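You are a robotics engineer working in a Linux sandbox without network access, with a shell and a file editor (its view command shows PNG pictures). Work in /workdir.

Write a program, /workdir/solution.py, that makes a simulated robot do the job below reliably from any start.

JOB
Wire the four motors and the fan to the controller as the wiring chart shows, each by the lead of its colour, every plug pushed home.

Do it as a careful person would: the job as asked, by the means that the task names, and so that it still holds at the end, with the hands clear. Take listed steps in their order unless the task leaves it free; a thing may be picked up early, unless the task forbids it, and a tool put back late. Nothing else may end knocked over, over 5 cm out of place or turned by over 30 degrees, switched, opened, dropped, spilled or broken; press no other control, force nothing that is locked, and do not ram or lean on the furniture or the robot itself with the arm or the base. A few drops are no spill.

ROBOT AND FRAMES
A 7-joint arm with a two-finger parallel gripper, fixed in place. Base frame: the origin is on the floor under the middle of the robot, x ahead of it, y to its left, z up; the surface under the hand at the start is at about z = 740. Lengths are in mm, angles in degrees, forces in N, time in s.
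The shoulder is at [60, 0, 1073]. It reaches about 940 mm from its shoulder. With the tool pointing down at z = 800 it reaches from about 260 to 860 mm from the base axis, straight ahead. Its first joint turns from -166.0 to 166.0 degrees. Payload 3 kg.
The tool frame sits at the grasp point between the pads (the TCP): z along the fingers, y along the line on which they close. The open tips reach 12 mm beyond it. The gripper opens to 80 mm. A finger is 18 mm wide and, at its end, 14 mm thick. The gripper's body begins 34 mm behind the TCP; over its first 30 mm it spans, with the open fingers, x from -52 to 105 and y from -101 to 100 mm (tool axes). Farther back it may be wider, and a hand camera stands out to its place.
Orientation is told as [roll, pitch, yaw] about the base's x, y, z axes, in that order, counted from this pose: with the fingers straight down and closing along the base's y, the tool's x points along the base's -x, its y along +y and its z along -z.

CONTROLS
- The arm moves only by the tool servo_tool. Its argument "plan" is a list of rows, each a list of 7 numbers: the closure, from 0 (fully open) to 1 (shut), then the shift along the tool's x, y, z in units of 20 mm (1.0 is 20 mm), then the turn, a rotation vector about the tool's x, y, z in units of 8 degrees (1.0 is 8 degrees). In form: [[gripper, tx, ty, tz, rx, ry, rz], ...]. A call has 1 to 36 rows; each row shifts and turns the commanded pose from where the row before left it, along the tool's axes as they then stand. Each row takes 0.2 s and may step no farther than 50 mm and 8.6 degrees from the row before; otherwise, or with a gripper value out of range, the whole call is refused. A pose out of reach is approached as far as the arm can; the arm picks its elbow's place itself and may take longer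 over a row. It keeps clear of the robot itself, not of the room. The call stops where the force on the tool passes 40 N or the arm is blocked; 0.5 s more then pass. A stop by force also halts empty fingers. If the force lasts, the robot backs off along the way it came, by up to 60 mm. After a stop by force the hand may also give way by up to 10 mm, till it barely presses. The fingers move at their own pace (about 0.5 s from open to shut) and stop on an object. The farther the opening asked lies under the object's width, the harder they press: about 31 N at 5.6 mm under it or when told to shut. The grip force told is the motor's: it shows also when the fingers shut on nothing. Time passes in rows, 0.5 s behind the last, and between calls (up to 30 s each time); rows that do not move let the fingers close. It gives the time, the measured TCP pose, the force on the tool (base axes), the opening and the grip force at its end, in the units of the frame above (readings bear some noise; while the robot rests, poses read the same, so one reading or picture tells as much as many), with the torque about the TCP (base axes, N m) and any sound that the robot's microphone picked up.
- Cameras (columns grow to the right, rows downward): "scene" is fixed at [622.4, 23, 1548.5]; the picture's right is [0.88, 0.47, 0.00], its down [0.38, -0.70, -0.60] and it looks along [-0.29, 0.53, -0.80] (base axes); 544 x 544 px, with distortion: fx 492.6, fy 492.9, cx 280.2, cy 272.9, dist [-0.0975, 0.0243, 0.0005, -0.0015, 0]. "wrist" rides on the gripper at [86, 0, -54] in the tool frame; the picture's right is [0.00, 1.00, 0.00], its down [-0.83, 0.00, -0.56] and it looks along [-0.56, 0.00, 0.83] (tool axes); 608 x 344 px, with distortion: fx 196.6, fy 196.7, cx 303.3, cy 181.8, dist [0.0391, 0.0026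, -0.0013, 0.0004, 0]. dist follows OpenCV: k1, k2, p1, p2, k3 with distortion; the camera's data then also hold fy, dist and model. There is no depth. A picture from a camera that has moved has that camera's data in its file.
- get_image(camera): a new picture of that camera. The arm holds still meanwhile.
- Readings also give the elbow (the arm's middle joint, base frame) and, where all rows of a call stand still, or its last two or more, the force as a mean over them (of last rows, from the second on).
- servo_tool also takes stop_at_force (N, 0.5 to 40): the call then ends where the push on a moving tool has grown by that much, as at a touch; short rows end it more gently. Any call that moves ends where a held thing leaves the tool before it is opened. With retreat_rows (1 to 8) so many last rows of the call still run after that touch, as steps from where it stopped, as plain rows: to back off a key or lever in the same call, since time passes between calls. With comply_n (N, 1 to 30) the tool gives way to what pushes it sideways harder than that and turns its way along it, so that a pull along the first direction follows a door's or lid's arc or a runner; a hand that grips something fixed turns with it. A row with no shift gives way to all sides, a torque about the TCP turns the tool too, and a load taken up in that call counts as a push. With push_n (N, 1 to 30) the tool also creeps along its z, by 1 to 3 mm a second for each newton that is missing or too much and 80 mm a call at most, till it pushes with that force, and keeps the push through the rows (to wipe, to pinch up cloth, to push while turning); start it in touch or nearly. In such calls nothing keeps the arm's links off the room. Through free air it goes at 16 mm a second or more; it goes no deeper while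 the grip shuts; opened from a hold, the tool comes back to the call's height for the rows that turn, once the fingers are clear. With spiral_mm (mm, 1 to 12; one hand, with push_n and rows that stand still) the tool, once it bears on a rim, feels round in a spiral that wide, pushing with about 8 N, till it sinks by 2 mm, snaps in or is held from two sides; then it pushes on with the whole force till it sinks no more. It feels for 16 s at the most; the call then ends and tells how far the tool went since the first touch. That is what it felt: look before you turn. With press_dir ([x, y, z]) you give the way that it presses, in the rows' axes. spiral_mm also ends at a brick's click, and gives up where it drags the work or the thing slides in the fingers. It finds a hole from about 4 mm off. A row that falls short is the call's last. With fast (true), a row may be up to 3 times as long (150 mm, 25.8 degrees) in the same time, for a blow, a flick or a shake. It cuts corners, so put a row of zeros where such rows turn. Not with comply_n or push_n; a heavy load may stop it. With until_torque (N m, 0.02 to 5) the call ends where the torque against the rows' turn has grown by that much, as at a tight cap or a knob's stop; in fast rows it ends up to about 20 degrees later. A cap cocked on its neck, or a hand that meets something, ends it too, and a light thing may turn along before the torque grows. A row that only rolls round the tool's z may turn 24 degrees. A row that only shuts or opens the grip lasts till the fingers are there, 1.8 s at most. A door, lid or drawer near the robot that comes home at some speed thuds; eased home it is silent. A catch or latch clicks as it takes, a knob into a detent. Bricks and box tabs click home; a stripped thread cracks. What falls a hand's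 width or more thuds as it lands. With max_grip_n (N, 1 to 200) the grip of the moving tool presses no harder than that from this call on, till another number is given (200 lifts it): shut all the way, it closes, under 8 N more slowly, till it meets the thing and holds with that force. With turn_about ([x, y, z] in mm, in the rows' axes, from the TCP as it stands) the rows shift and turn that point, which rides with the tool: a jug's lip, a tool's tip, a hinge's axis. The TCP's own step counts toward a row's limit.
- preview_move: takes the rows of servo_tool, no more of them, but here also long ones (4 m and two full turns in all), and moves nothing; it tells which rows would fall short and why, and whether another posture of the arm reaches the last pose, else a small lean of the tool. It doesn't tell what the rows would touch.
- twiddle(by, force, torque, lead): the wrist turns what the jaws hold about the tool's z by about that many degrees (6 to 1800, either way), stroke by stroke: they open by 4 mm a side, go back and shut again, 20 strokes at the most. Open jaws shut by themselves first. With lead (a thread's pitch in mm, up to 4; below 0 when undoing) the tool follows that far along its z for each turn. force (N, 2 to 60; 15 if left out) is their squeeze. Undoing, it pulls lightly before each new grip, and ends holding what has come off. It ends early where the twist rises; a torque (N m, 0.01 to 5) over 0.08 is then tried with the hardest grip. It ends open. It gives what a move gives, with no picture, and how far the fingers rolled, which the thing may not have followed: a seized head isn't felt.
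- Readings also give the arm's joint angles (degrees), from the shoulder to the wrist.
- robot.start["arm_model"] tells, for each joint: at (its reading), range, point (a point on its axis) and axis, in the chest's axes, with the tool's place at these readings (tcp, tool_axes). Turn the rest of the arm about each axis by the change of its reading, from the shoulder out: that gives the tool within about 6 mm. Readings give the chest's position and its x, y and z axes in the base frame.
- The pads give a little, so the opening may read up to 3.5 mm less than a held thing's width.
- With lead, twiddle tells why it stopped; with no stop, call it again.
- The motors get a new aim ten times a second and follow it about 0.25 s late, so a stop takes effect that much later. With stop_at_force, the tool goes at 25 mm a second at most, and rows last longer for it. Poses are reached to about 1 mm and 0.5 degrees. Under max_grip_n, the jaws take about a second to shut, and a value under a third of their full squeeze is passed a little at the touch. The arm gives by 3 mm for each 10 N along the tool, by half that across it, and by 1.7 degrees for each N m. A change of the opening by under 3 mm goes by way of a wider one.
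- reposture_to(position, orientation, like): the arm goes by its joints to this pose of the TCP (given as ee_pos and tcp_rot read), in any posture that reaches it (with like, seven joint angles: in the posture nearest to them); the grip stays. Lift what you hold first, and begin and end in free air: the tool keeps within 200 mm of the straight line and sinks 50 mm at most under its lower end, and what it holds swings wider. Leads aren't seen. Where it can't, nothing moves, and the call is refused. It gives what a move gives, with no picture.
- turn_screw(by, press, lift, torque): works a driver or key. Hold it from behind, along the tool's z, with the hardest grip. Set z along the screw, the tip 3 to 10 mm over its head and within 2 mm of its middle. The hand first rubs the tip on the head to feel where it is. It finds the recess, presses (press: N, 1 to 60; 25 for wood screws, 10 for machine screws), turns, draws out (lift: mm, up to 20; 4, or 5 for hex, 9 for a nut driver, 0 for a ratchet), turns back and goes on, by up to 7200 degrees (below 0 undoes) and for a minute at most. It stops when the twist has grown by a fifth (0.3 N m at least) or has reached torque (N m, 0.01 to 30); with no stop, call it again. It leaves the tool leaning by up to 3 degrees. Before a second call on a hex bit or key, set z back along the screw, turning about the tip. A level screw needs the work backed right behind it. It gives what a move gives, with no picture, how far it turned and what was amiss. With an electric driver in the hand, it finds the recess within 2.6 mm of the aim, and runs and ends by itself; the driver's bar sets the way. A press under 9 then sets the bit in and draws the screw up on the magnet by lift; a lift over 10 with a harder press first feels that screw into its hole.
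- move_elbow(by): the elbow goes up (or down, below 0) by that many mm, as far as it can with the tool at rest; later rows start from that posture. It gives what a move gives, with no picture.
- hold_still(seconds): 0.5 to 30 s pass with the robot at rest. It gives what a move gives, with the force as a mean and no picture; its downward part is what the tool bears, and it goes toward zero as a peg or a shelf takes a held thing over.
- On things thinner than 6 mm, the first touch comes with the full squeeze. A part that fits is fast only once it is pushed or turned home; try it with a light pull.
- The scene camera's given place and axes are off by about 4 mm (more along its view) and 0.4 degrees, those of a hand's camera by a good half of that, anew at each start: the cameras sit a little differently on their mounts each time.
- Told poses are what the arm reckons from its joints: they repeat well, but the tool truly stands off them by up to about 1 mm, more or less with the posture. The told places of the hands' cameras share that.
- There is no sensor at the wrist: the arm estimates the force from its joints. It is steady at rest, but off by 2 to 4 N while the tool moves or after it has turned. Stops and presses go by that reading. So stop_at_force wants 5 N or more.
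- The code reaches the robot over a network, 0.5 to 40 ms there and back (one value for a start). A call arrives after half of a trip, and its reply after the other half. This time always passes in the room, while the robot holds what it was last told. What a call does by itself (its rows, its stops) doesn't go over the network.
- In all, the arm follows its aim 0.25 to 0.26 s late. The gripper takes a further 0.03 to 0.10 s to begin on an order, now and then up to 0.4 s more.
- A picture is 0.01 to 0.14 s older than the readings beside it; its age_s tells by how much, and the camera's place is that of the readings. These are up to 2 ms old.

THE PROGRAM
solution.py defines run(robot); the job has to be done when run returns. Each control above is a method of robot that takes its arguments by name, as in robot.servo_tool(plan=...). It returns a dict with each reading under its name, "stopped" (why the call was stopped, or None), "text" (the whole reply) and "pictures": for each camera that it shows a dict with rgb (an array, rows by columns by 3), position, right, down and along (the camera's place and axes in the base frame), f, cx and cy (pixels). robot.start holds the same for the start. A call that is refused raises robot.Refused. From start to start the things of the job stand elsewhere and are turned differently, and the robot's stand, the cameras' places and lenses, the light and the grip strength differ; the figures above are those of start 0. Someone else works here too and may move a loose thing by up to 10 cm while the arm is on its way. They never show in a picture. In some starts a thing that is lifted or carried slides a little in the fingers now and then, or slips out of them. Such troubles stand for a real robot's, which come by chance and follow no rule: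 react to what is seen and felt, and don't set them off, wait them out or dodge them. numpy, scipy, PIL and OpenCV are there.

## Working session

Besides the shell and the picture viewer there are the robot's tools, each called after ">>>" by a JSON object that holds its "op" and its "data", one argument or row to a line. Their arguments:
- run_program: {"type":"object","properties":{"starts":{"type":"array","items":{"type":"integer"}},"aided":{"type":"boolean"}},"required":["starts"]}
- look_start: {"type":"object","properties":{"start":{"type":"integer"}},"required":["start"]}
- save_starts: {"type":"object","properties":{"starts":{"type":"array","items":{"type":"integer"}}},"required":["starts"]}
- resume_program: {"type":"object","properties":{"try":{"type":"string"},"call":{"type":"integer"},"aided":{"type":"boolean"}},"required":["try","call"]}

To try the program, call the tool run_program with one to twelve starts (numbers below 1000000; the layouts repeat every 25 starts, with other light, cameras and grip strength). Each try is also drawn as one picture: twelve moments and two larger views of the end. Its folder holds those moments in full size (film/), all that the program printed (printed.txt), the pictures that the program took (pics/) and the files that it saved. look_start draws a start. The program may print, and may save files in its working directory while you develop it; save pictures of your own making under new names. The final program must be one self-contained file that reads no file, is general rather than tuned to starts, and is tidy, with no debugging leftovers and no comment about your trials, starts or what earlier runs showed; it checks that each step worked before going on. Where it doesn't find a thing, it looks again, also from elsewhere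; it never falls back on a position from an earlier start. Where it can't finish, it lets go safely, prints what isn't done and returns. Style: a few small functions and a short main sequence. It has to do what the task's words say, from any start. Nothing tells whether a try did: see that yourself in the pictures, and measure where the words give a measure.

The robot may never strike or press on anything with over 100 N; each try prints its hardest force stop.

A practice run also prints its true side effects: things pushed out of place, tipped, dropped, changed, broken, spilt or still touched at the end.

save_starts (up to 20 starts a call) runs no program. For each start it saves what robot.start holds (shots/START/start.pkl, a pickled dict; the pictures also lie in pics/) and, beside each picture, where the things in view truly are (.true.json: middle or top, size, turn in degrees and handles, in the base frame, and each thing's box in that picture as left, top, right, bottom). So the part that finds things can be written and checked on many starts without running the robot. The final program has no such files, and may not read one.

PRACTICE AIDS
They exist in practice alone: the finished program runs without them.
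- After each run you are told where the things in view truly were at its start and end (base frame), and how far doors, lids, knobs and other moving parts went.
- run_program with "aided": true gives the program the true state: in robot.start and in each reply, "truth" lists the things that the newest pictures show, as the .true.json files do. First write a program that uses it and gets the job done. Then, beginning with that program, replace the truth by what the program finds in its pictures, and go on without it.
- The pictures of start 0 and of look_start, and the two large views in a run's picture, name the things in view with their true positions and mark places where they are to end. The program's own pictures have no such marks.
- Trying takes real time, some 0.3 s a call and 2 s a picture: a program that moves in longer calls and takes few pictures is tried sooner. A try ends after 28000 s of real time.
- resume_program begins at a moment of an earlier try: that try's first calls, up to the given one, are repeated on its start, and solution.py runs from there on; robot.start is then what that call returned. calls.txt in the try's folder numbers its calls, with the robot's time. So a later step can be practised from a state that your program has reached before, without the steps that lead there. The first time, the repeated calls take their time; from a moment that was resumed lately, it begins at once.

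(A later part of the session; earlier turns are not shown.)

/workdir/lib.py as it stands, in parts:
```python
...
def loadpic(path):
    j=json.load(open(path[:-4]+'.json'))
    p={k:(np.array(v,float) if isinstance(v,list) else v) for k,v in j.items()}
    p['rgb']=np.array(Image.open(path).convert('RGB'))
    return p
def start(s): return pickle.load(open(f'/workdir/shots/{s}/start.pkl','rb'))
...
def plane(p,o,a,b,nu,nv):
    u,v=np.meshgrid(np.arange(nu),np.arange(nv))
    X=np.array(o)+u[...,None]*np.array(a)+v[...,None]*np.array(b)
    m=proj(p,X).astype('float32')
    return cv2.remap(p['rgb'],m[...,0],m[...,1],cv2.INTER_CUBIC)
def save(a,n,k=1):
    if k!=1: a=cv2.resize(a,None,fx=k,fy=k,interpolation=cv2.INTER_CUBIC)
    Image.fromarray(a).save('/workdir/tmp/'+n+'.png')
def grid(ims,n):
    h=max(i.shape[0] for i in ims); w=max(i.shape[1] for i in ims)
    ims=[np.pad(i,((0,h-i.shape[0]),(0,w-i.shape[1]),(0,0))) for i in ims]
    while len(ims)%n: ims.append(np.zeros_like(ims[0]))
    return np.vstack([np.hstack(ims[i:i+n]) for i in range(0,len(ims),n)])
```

View /workdir/tmp/a.png

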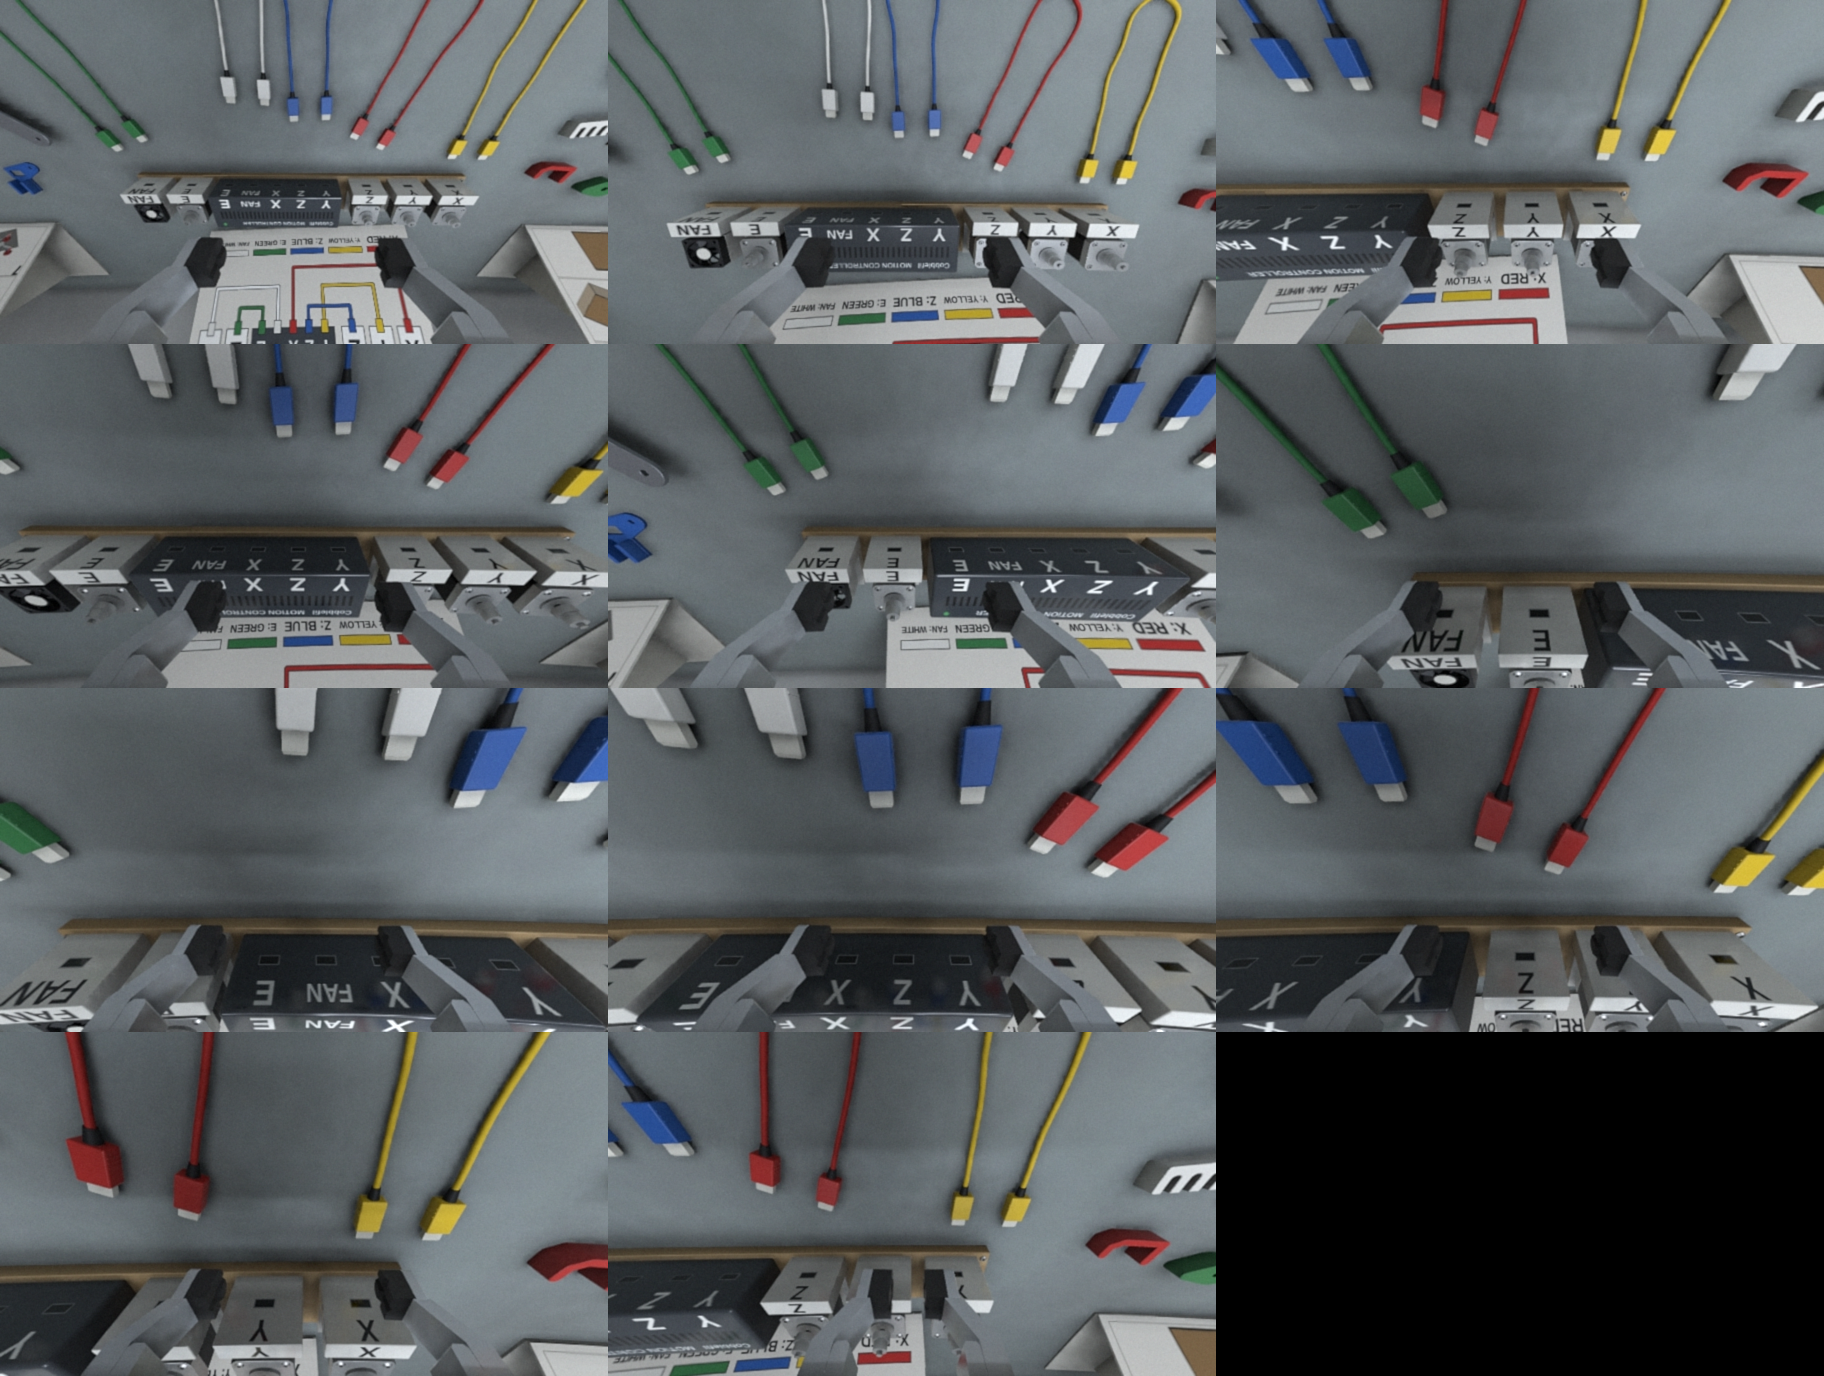

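View /workdir/tmp/b.png

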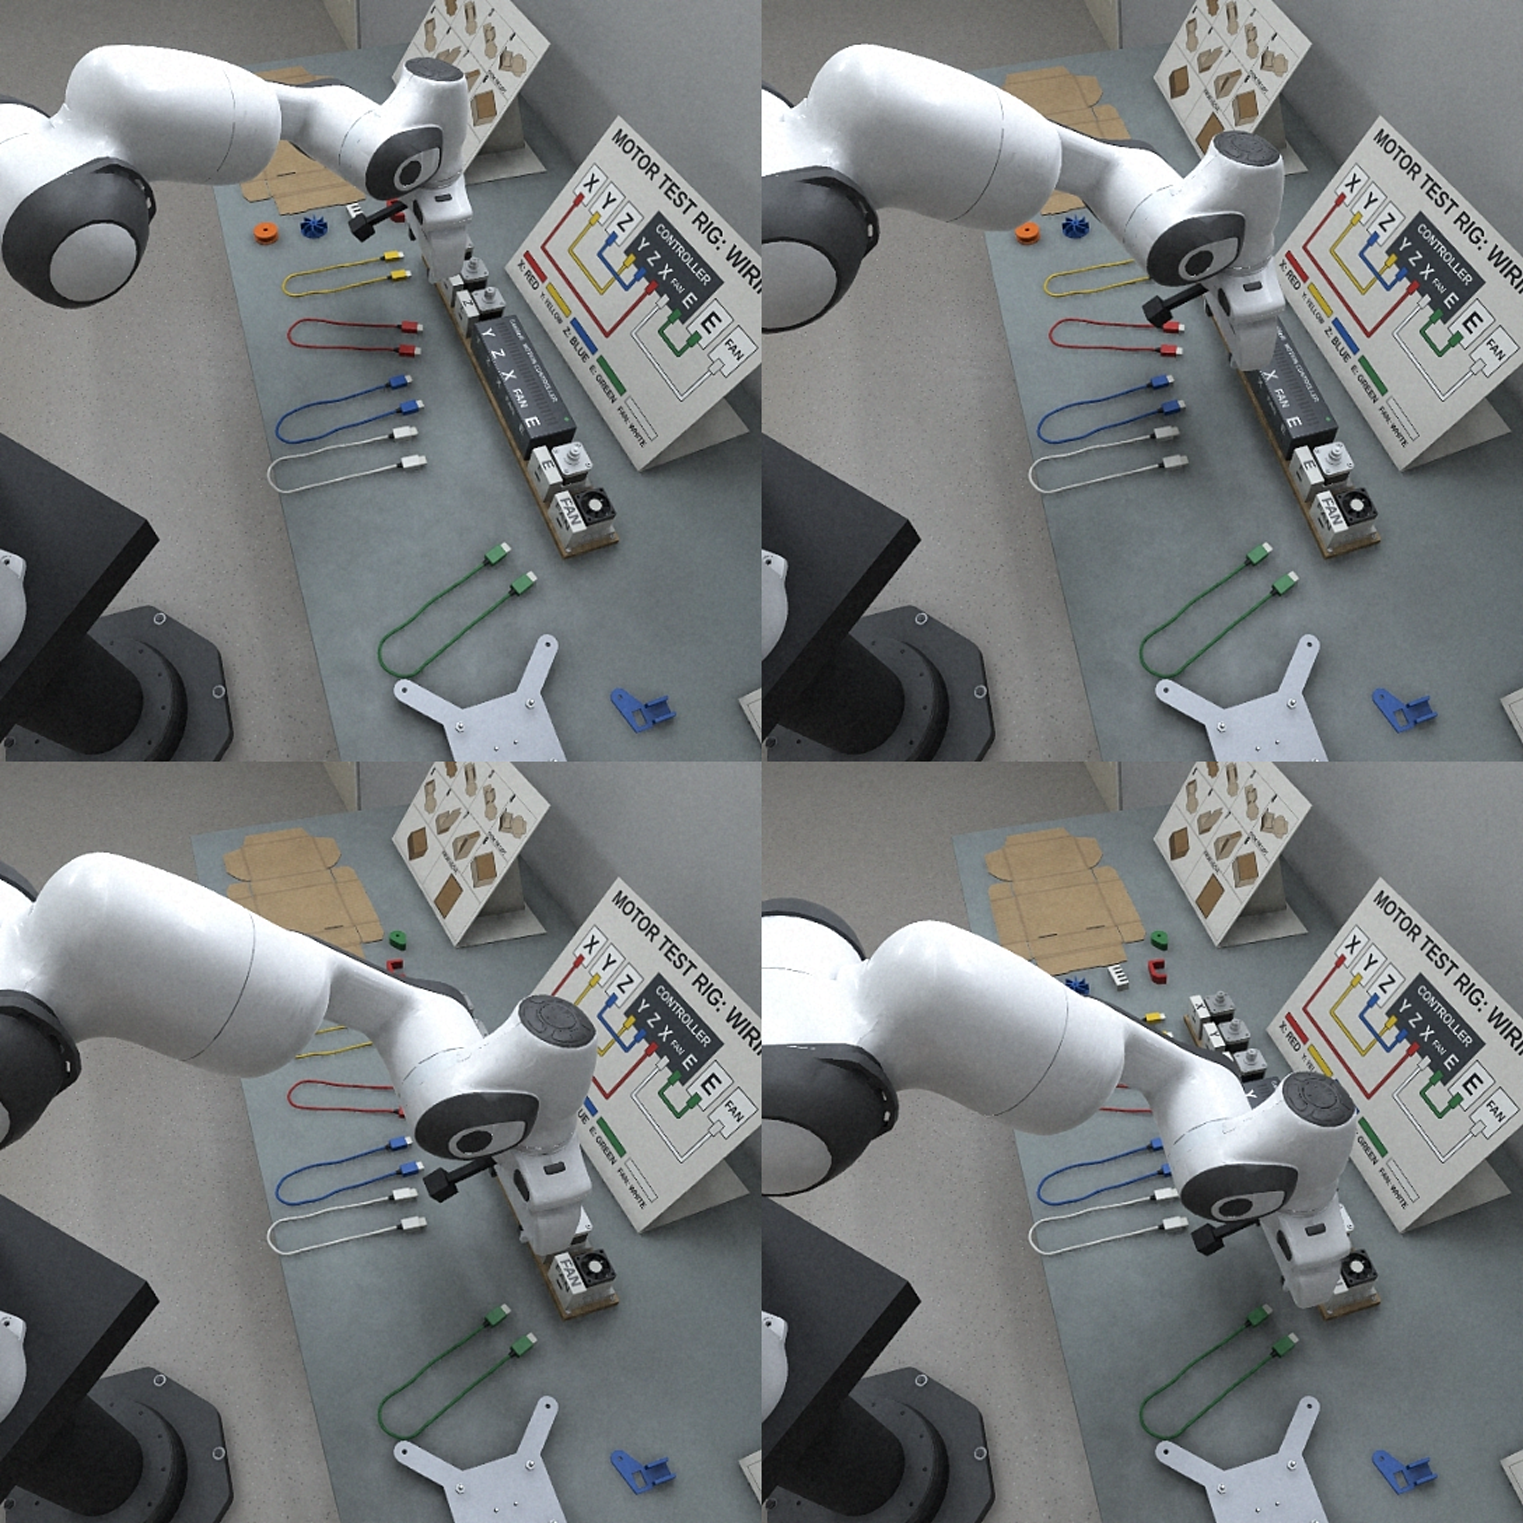

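```bash
cd /workdir; cat > tmp/e1.py <<'E'
import sys; sys.path.insert(0,'/workdir')
from lib import *
O=np.array([252,822,740.]);U=np.array([1,-1,0])/2**.5;V=np.array([1,1,0])/2**.5;Z=np.array([0,0,1.])
P={n:loadpic(f'runs/004_start0/pics/{n:03d}_wrist.png') for n in (2,4,7,10,13,16,19,21,23,25,29)}
k=3
ims=[]
for n in (7,10,13,16,19,21,23,25):
    im=plane(P[n],O-10*U+6*V+70*Z,U/k,-Z/k,590*k,75*k)
    for x in range(0,590,20): cv2.putText(im,str(x-10),(x*k,10),0,.35,(255,255,0))
    ims.append(im)
save(np.vstack(ims),'a')
E
python3 tmp/e1.py
```

```text
(no output)
```

View /workdir/tmp/a.png

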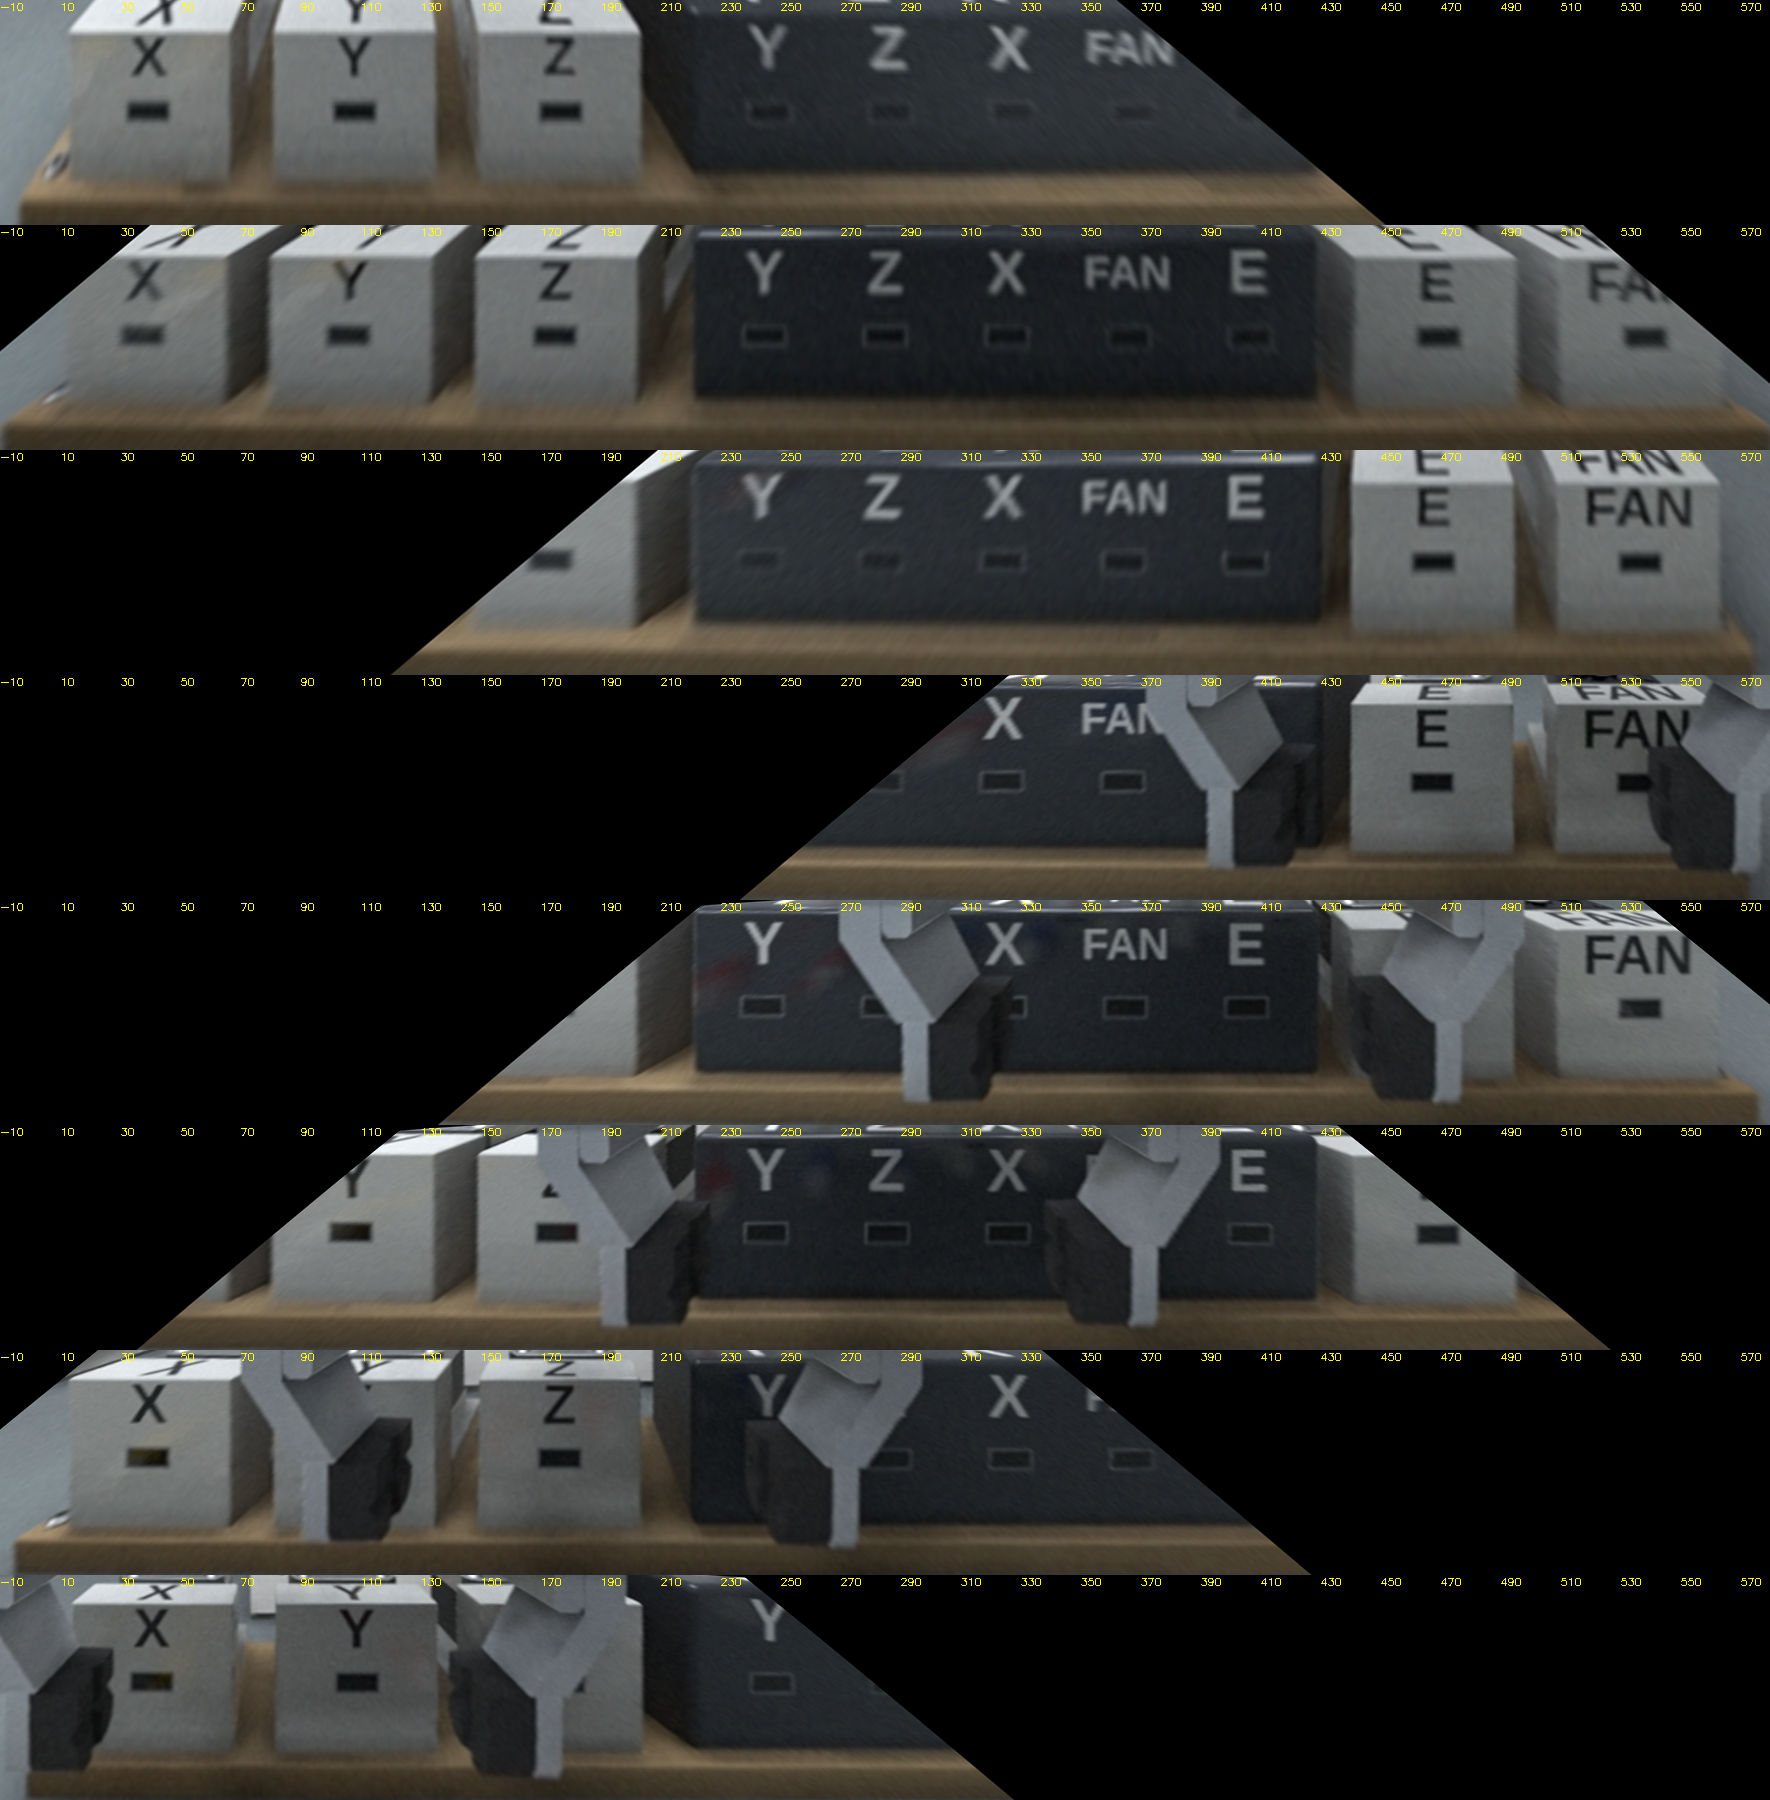

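```bash
cd /workdir; cat > tmp/e2.py <<'E'
import sys; sys.path.insert(0,'/workdir')
from lib import *
Z=np.array([0,0,1.])
P={n:loadpic(f'runs/004_start0/pics/{n:03d}_wrist.png') for n in (2,4,7,10,13,16,19,21,23,25,29)}
k=8
ims=[]
for n,c,y in ((21,(345,566),-43),(21,(380,533),-43),(23,(309,670),-67),(25,(240,763),-47),(10,(345,566),-43),(16,(578,386),-25),(4,(392,489),-48)):
    a=np.radians(y); A=np.array([np.cos(a),np.sin(a),0]); B=np.array([-A[1],A[0],0])
    im=plane(P[n],np.r_[c,751]-15*A+30*B,A/k,-B/k,30*k,65*k)
    for x in range(0,65,5): cv2.putText(im,'-'+str(30-x),(0,x*k+4),0,.35,(255,255,0))
    ims.append(im)
top=np.hstack(ims)
z=[]
for s,b in ((4,(60,20,260,220)),(2,(0,0,200,200)),(13,(20,60,220,260))):
    im=start(s)['pictures']['scene']['rgb'][b[1]:b[3],b[0]:b[2]]
    z.append(cv2.resize(im,(560,560),interpolation=cv2.INTER_CUBIC))
save(np.vstack([top,np.hstack(z)]),'a')
E
python3 tmp/e2.py; ls runs/004_start0/film
```

```text
00_0s.png
01_5s.png
02_5s.png
03_5s.png
04_7s.png
05_7s.png
06_8s.png
07_8s.png
08_9s.png
09_15s.png
10_15s.png
11_15s.png
```

View /workdir/tmp/a.png

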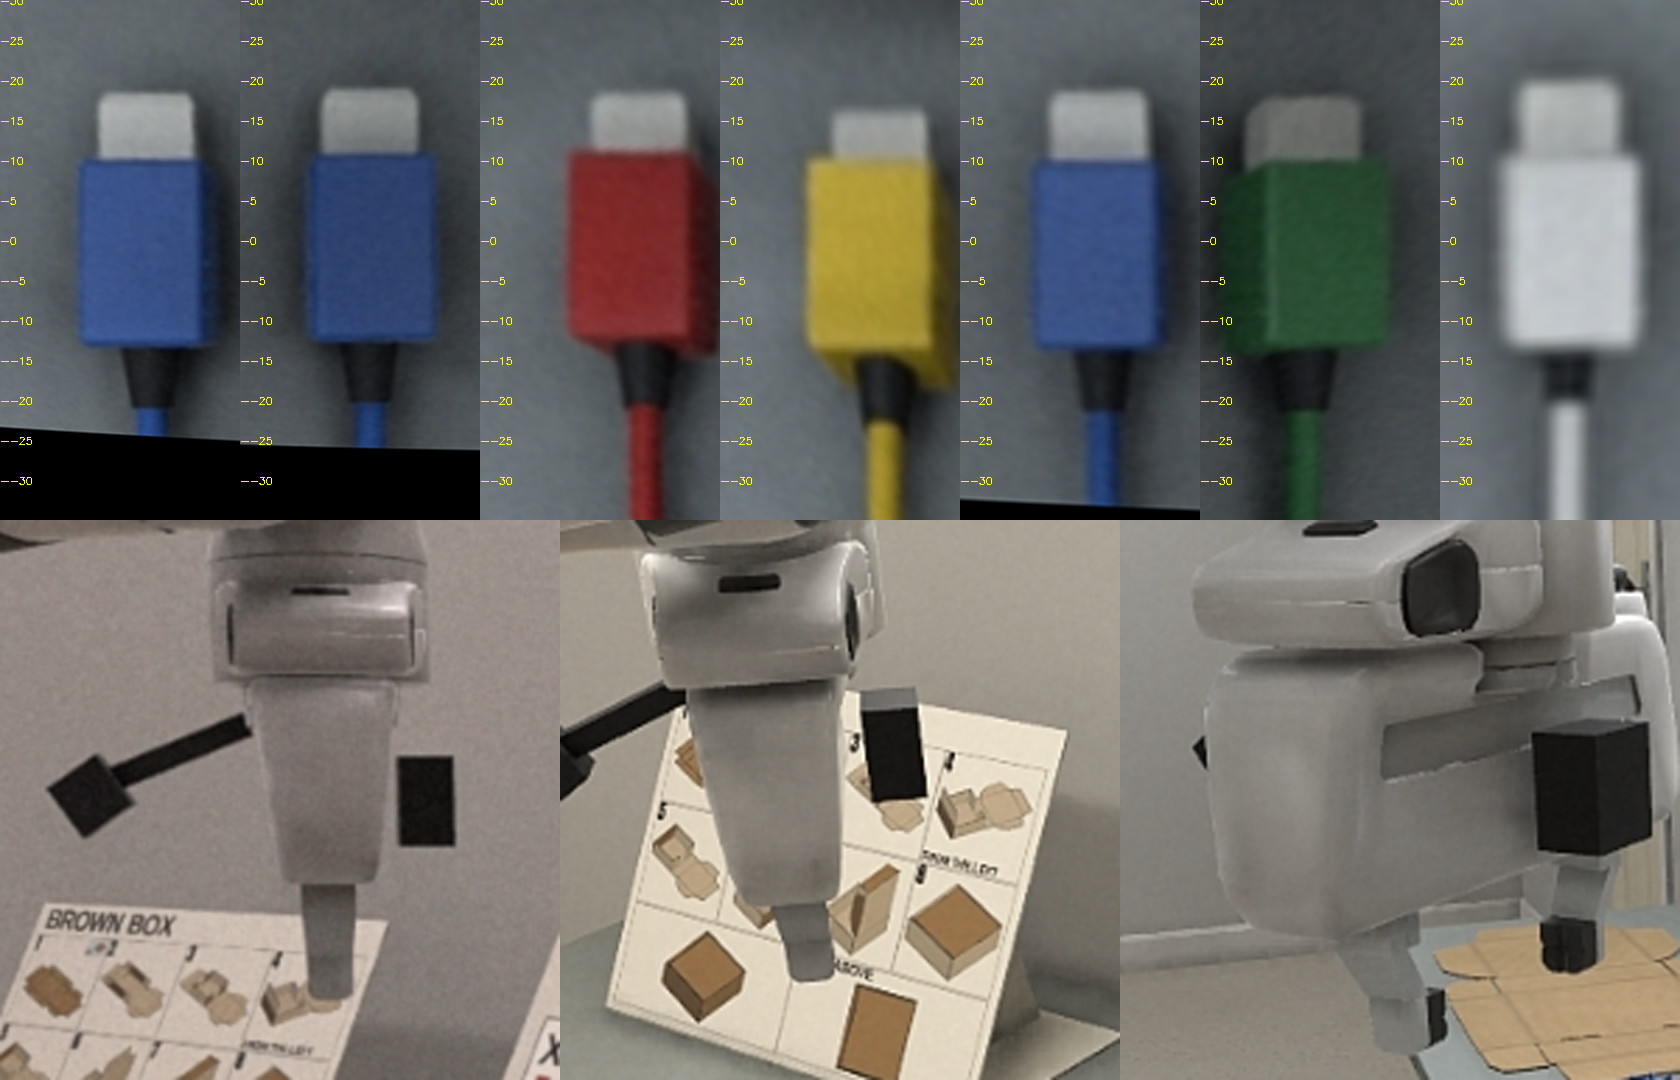

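View /workdir/runs/004_start0/film.png

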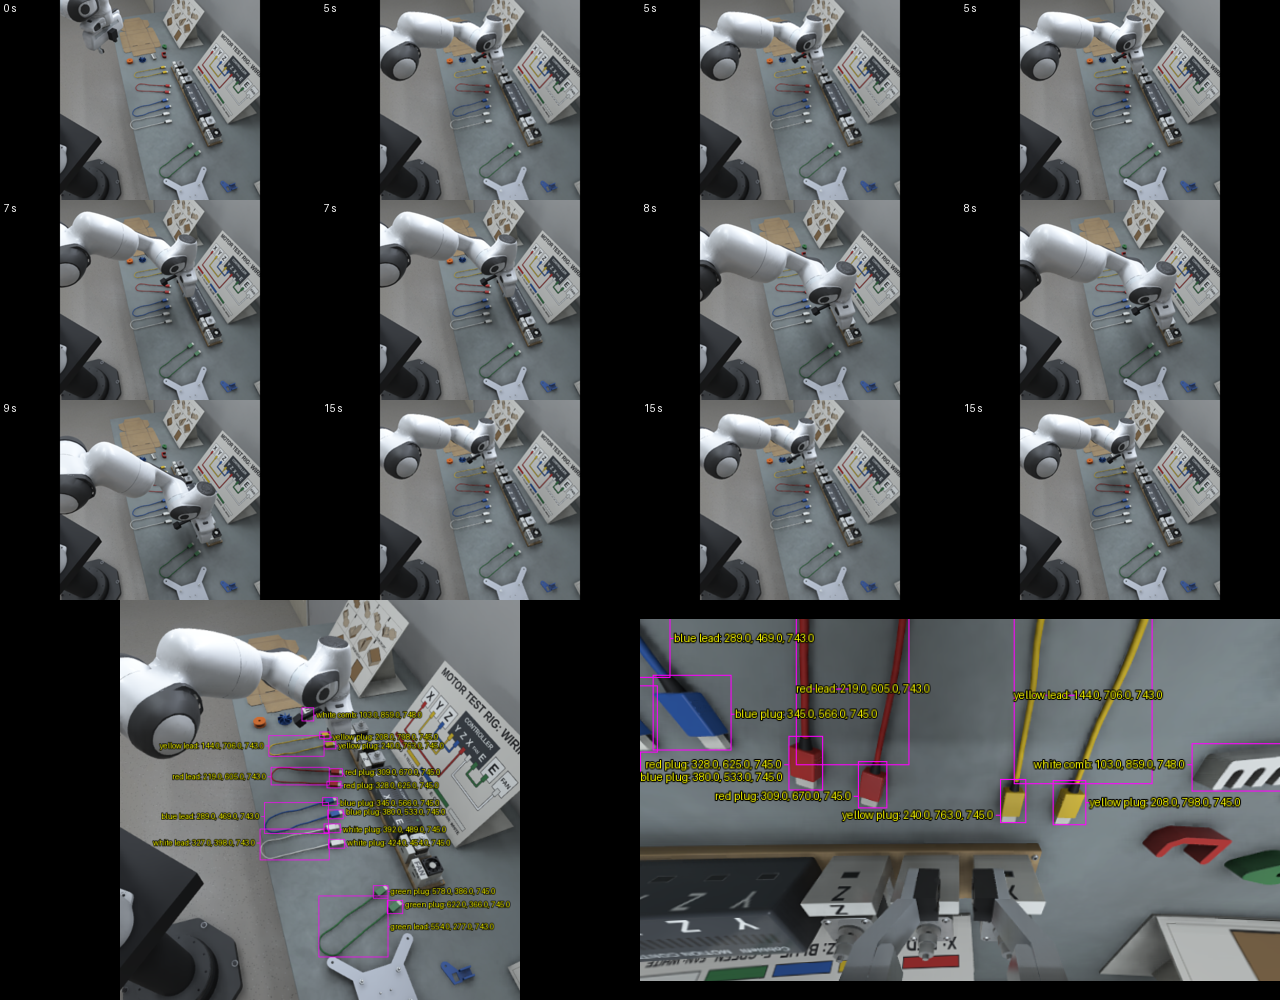

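```bash
cd /workdir; cat > tmp/e3.py <<'E'
import sys; sys.path.insert(0,'/workdir')
from lib import *
O=np.array([252,822,740.]);U=np.array([1,-1,0])/2**.5;V=np.array([1,1,0])/2**.5;Z=np.array([0,0,1.])
P={n:loadpic(f'runs/004_start0/pics/{n:03d}_wrist.png') for n in (2,4,7,10,13,16,19,21,23,25,29)}
k=3
ims=[]
for n,z in ((4,60),(2,60),(4,66),(4,10)):
    im=plane(P[n],O-10*U+90*V+z*Z,U/k,-V/k,590*k,100*k)
    for x in range(0,590,20): cv2.putText(im,str(x-10),(x*k,10),0,.35,(255,255,0))
    for x in range(0,100,10): cv2.putText(im,'-'+str(90-x),(0,x*k+4),0,.35,(255,255,0))
    ims.append(im)
# vertical planes through the shafts
r=[]
for pic,u in ((P[7],104),(P[29],104),(P[13],464),(P[10],172)):
    im=plane(pic,O+(u-35)*U+48*V+110*Z,U/5,-Z/5,350,350)
    for x in range(0,70,10): cv2.putText(im,'-'+str(110-x),(0,x*5+4),0,.35,(255,255,0))
    r.append(im)
# hand from the side
s=start(4); p=s['pictures']['scene']; t=np.array(s['ee_pos'])
im=plane(p,t+[-110,0,100],np.array([1,0,0])/3,-Z/3,540,350)
for x in range(0,180,20): cv2.putText(im,str(110-x),(x*3,340),0,.35,(255,255,0)); cv2.line(im,(x*3,345),(x*3,350),(255,255,0))
for x in range(0,120,10): cv2.putText(im,'-'+str(100-x),(0,x*3+4),0,.35,(255,255,0))
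r.append(im)
save(grid([np.vstack(ims),np.hstack(r)],1)[:1560],'a')
E
python3 tmp/e3.py
```

```text
(no output)
```

View /workdir/tmp/a.png

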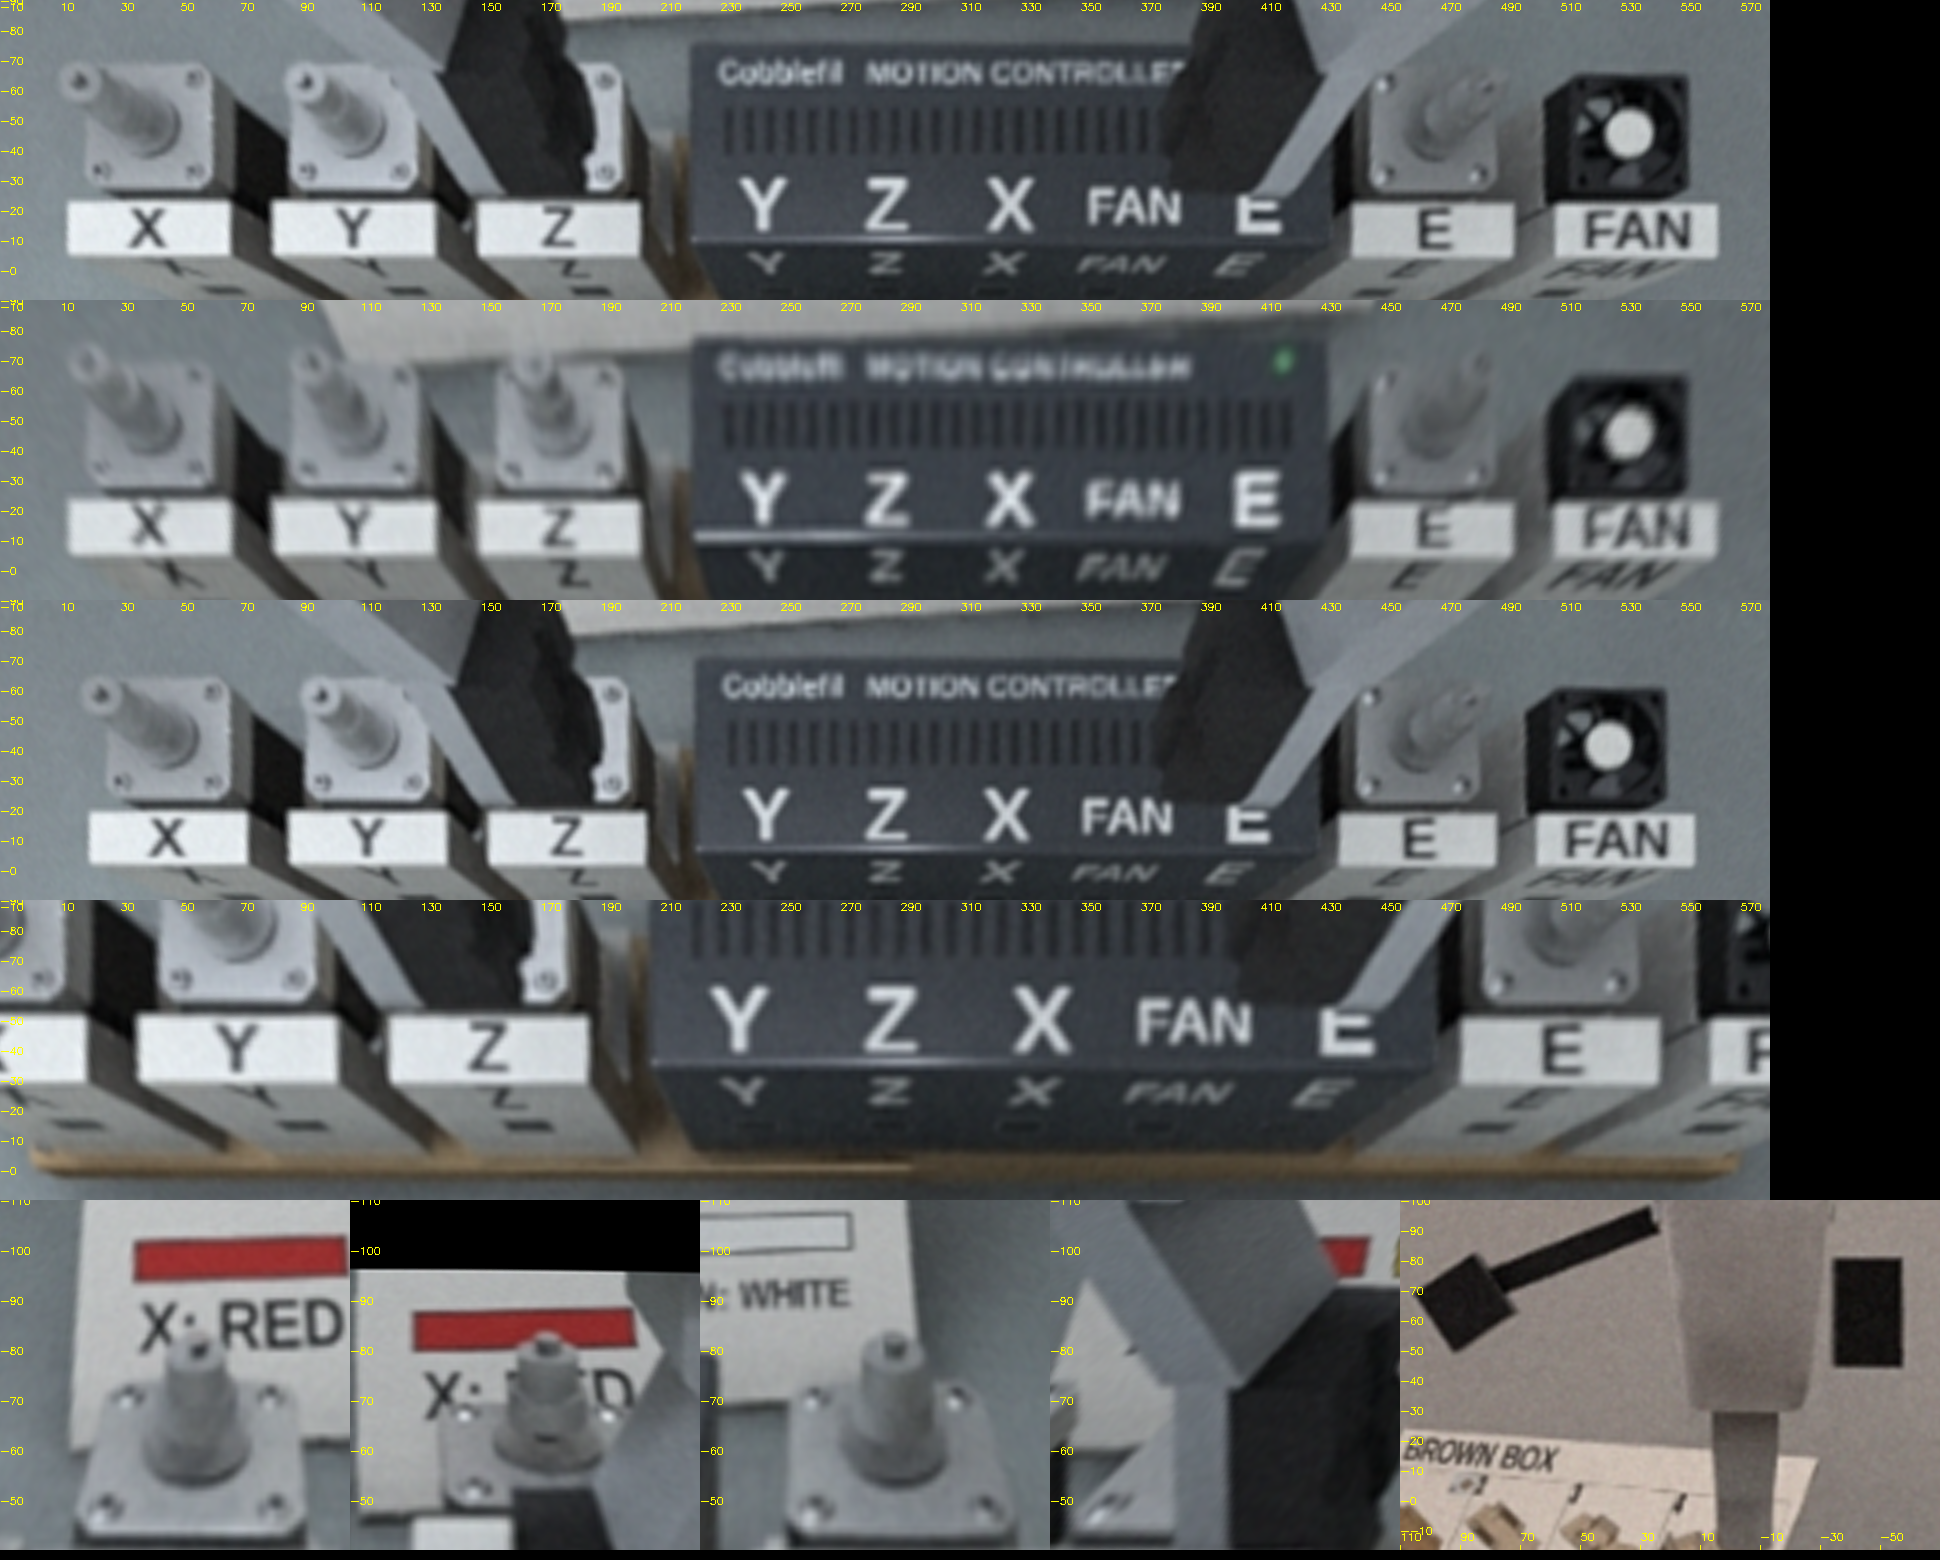

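```bash
cd /workdir; cat > arm0.txt <<'E'
import numpy as np, time
from scipy.spatial.transform import Rotation as Rot
R0=np.diag([-1.,1,-1])
np.set_printoptions(suppress=True,precision=2,linewidth=200)
def rot(r): return Rot.from_euler('xyz',r,degrees=True).as_matrix()@R0
O=np.array([252,822,740.]);U=np.array([1,-1,0])/2**.5;V=np.array([1,1,0])/2**.5;Z=np.array([0,0,1.]);B=np.array([U,V,Z])
TILT=12
def tool(head,t=TILT): return rot([0,-t,head])
class Arm:
    def __init__(s,robot):
        s.r=robot; s.last=robot.start; s.g=0 if s.last['opening']>70 else (1 if s.last['grip_force']>5 else 1-s.last['opening']/80)
    def pose(s): return np.array(s.last['ee_pos'],float),rot(s.last['tcp_rot'])
    def rows(s,rows,tag='',**kw):
        s.last=s.r.servo_tool(plan=[[float(x) for x in r] for r in rows],**kw)
        q,Q=s.pose(); L=s.last
        extra=[l for l in L['text'].split('\n') if l.split(':')[0] not in ('clock','ee_pos','tcp_rot','contact_force','torque','opening','grip_force','joint angles','elbow','chest position','chest axes',"joints allow a turn about the tool's z of")]
        print(tag,L['clock'],'at',B@(q-O),L['tcp_rot'],'F',B@L['contact_force'],'op',L['opening'],L['grip_force'],L['stopped'],extra)
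    def move(s,p,R,step=40,still=0,**kw):
        p0,Ra=s.pose(); rv=Rot.from_matrix(Ra.T@R).as_rotvec(degrees=True)
        n=int(max(1,np.ceil(np.linalg.norm(p-p0)/step),np.ceil(np.linalg.norm(rv)/8)))
        rows=[];Rc=Ra
        for i in range(n):
            rows.append([s.g,*(Rc.T@(p-p0)/n/20),*(rv/n/8)]); Rc=Rc@Rot.from_rotvec(rv/n,degrees=True).as_matrix()
        rows+=[[s.g,0,0,0,0,0,0]]*still
        s.rows(rows,'to '+str(B@(p-O)),**kw)
    def shift(s,d,n=1,still=0,**kw):
        s.rows([[s.g,*(s.pose()[1].T@(B.T@d)/n/20),0,0,0]]*n+[[s.g,0,0,0,0,0,0]]*still,'by '+str(d),**kw)
    def grip(s,g):
        s.g=g; s.rows([[g,0,0,0,0,0,0]],'grip')
    def pic(s,c='wrist'): return s.r.get_image(camera=c)
E
cp arm0.txt solution.py; cat >> solution.py <<'E'
def run(robot):
    a=Arm(robot)
    c=np.array([345,566,745.5]); h=47; d=np.array([np.cos(np.radians(h)),np.sin(np.radians(h)),0])
    R=tool(h); g=c+d*(-3)-R[:,2]*8.5
    a.g=1-30/80
    a.move(g+60*Z,R)
    for i in range(3): a.shift([0,0,0])
    for i in range(6): a.shift([.3,0,0])
    for i in range(6): a.shift([-.3,0,0])
    for i in range(4): a.shift([0,0,.3])
    for i in range(4): a.move(g+60*Z,R)
    a.pic()
    a.move(g+10*Z,R); a.move(g,R,step=5); a.pic()
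    a.grip(1); a.pic()
    a.shift([0,0,40],2); a.pic()
    R=tool(45)
    s=O+281*U+6*V+33*Z
    e=s-14*V-R[:,2]*8.5
    a.move(e-25*V,R); a.pic()
    a.move(e-13*V,R); a.pic()
    a.rows([[1,0,0,0,0,0,0]]*3,'spiral',push_n=20,spiral_mm=3,press_dir=list(R.T@V))
    print(a.last['text'])
    a.pic()
    a.shift([0,0,0],3)
    for i in range(8): a.shift([0,-.7,0],1,2)
    a.pic()
    a.rows([[1,0,0,0,0,0,0]]*5,'push',push_n=20,press_dir=list(R.T@V))
    a.grip(1-26/80); a.pic()
    a.shift([0,0,50],2); a.pic(); a.pic('scene')
E
```

```text
(no output)
```

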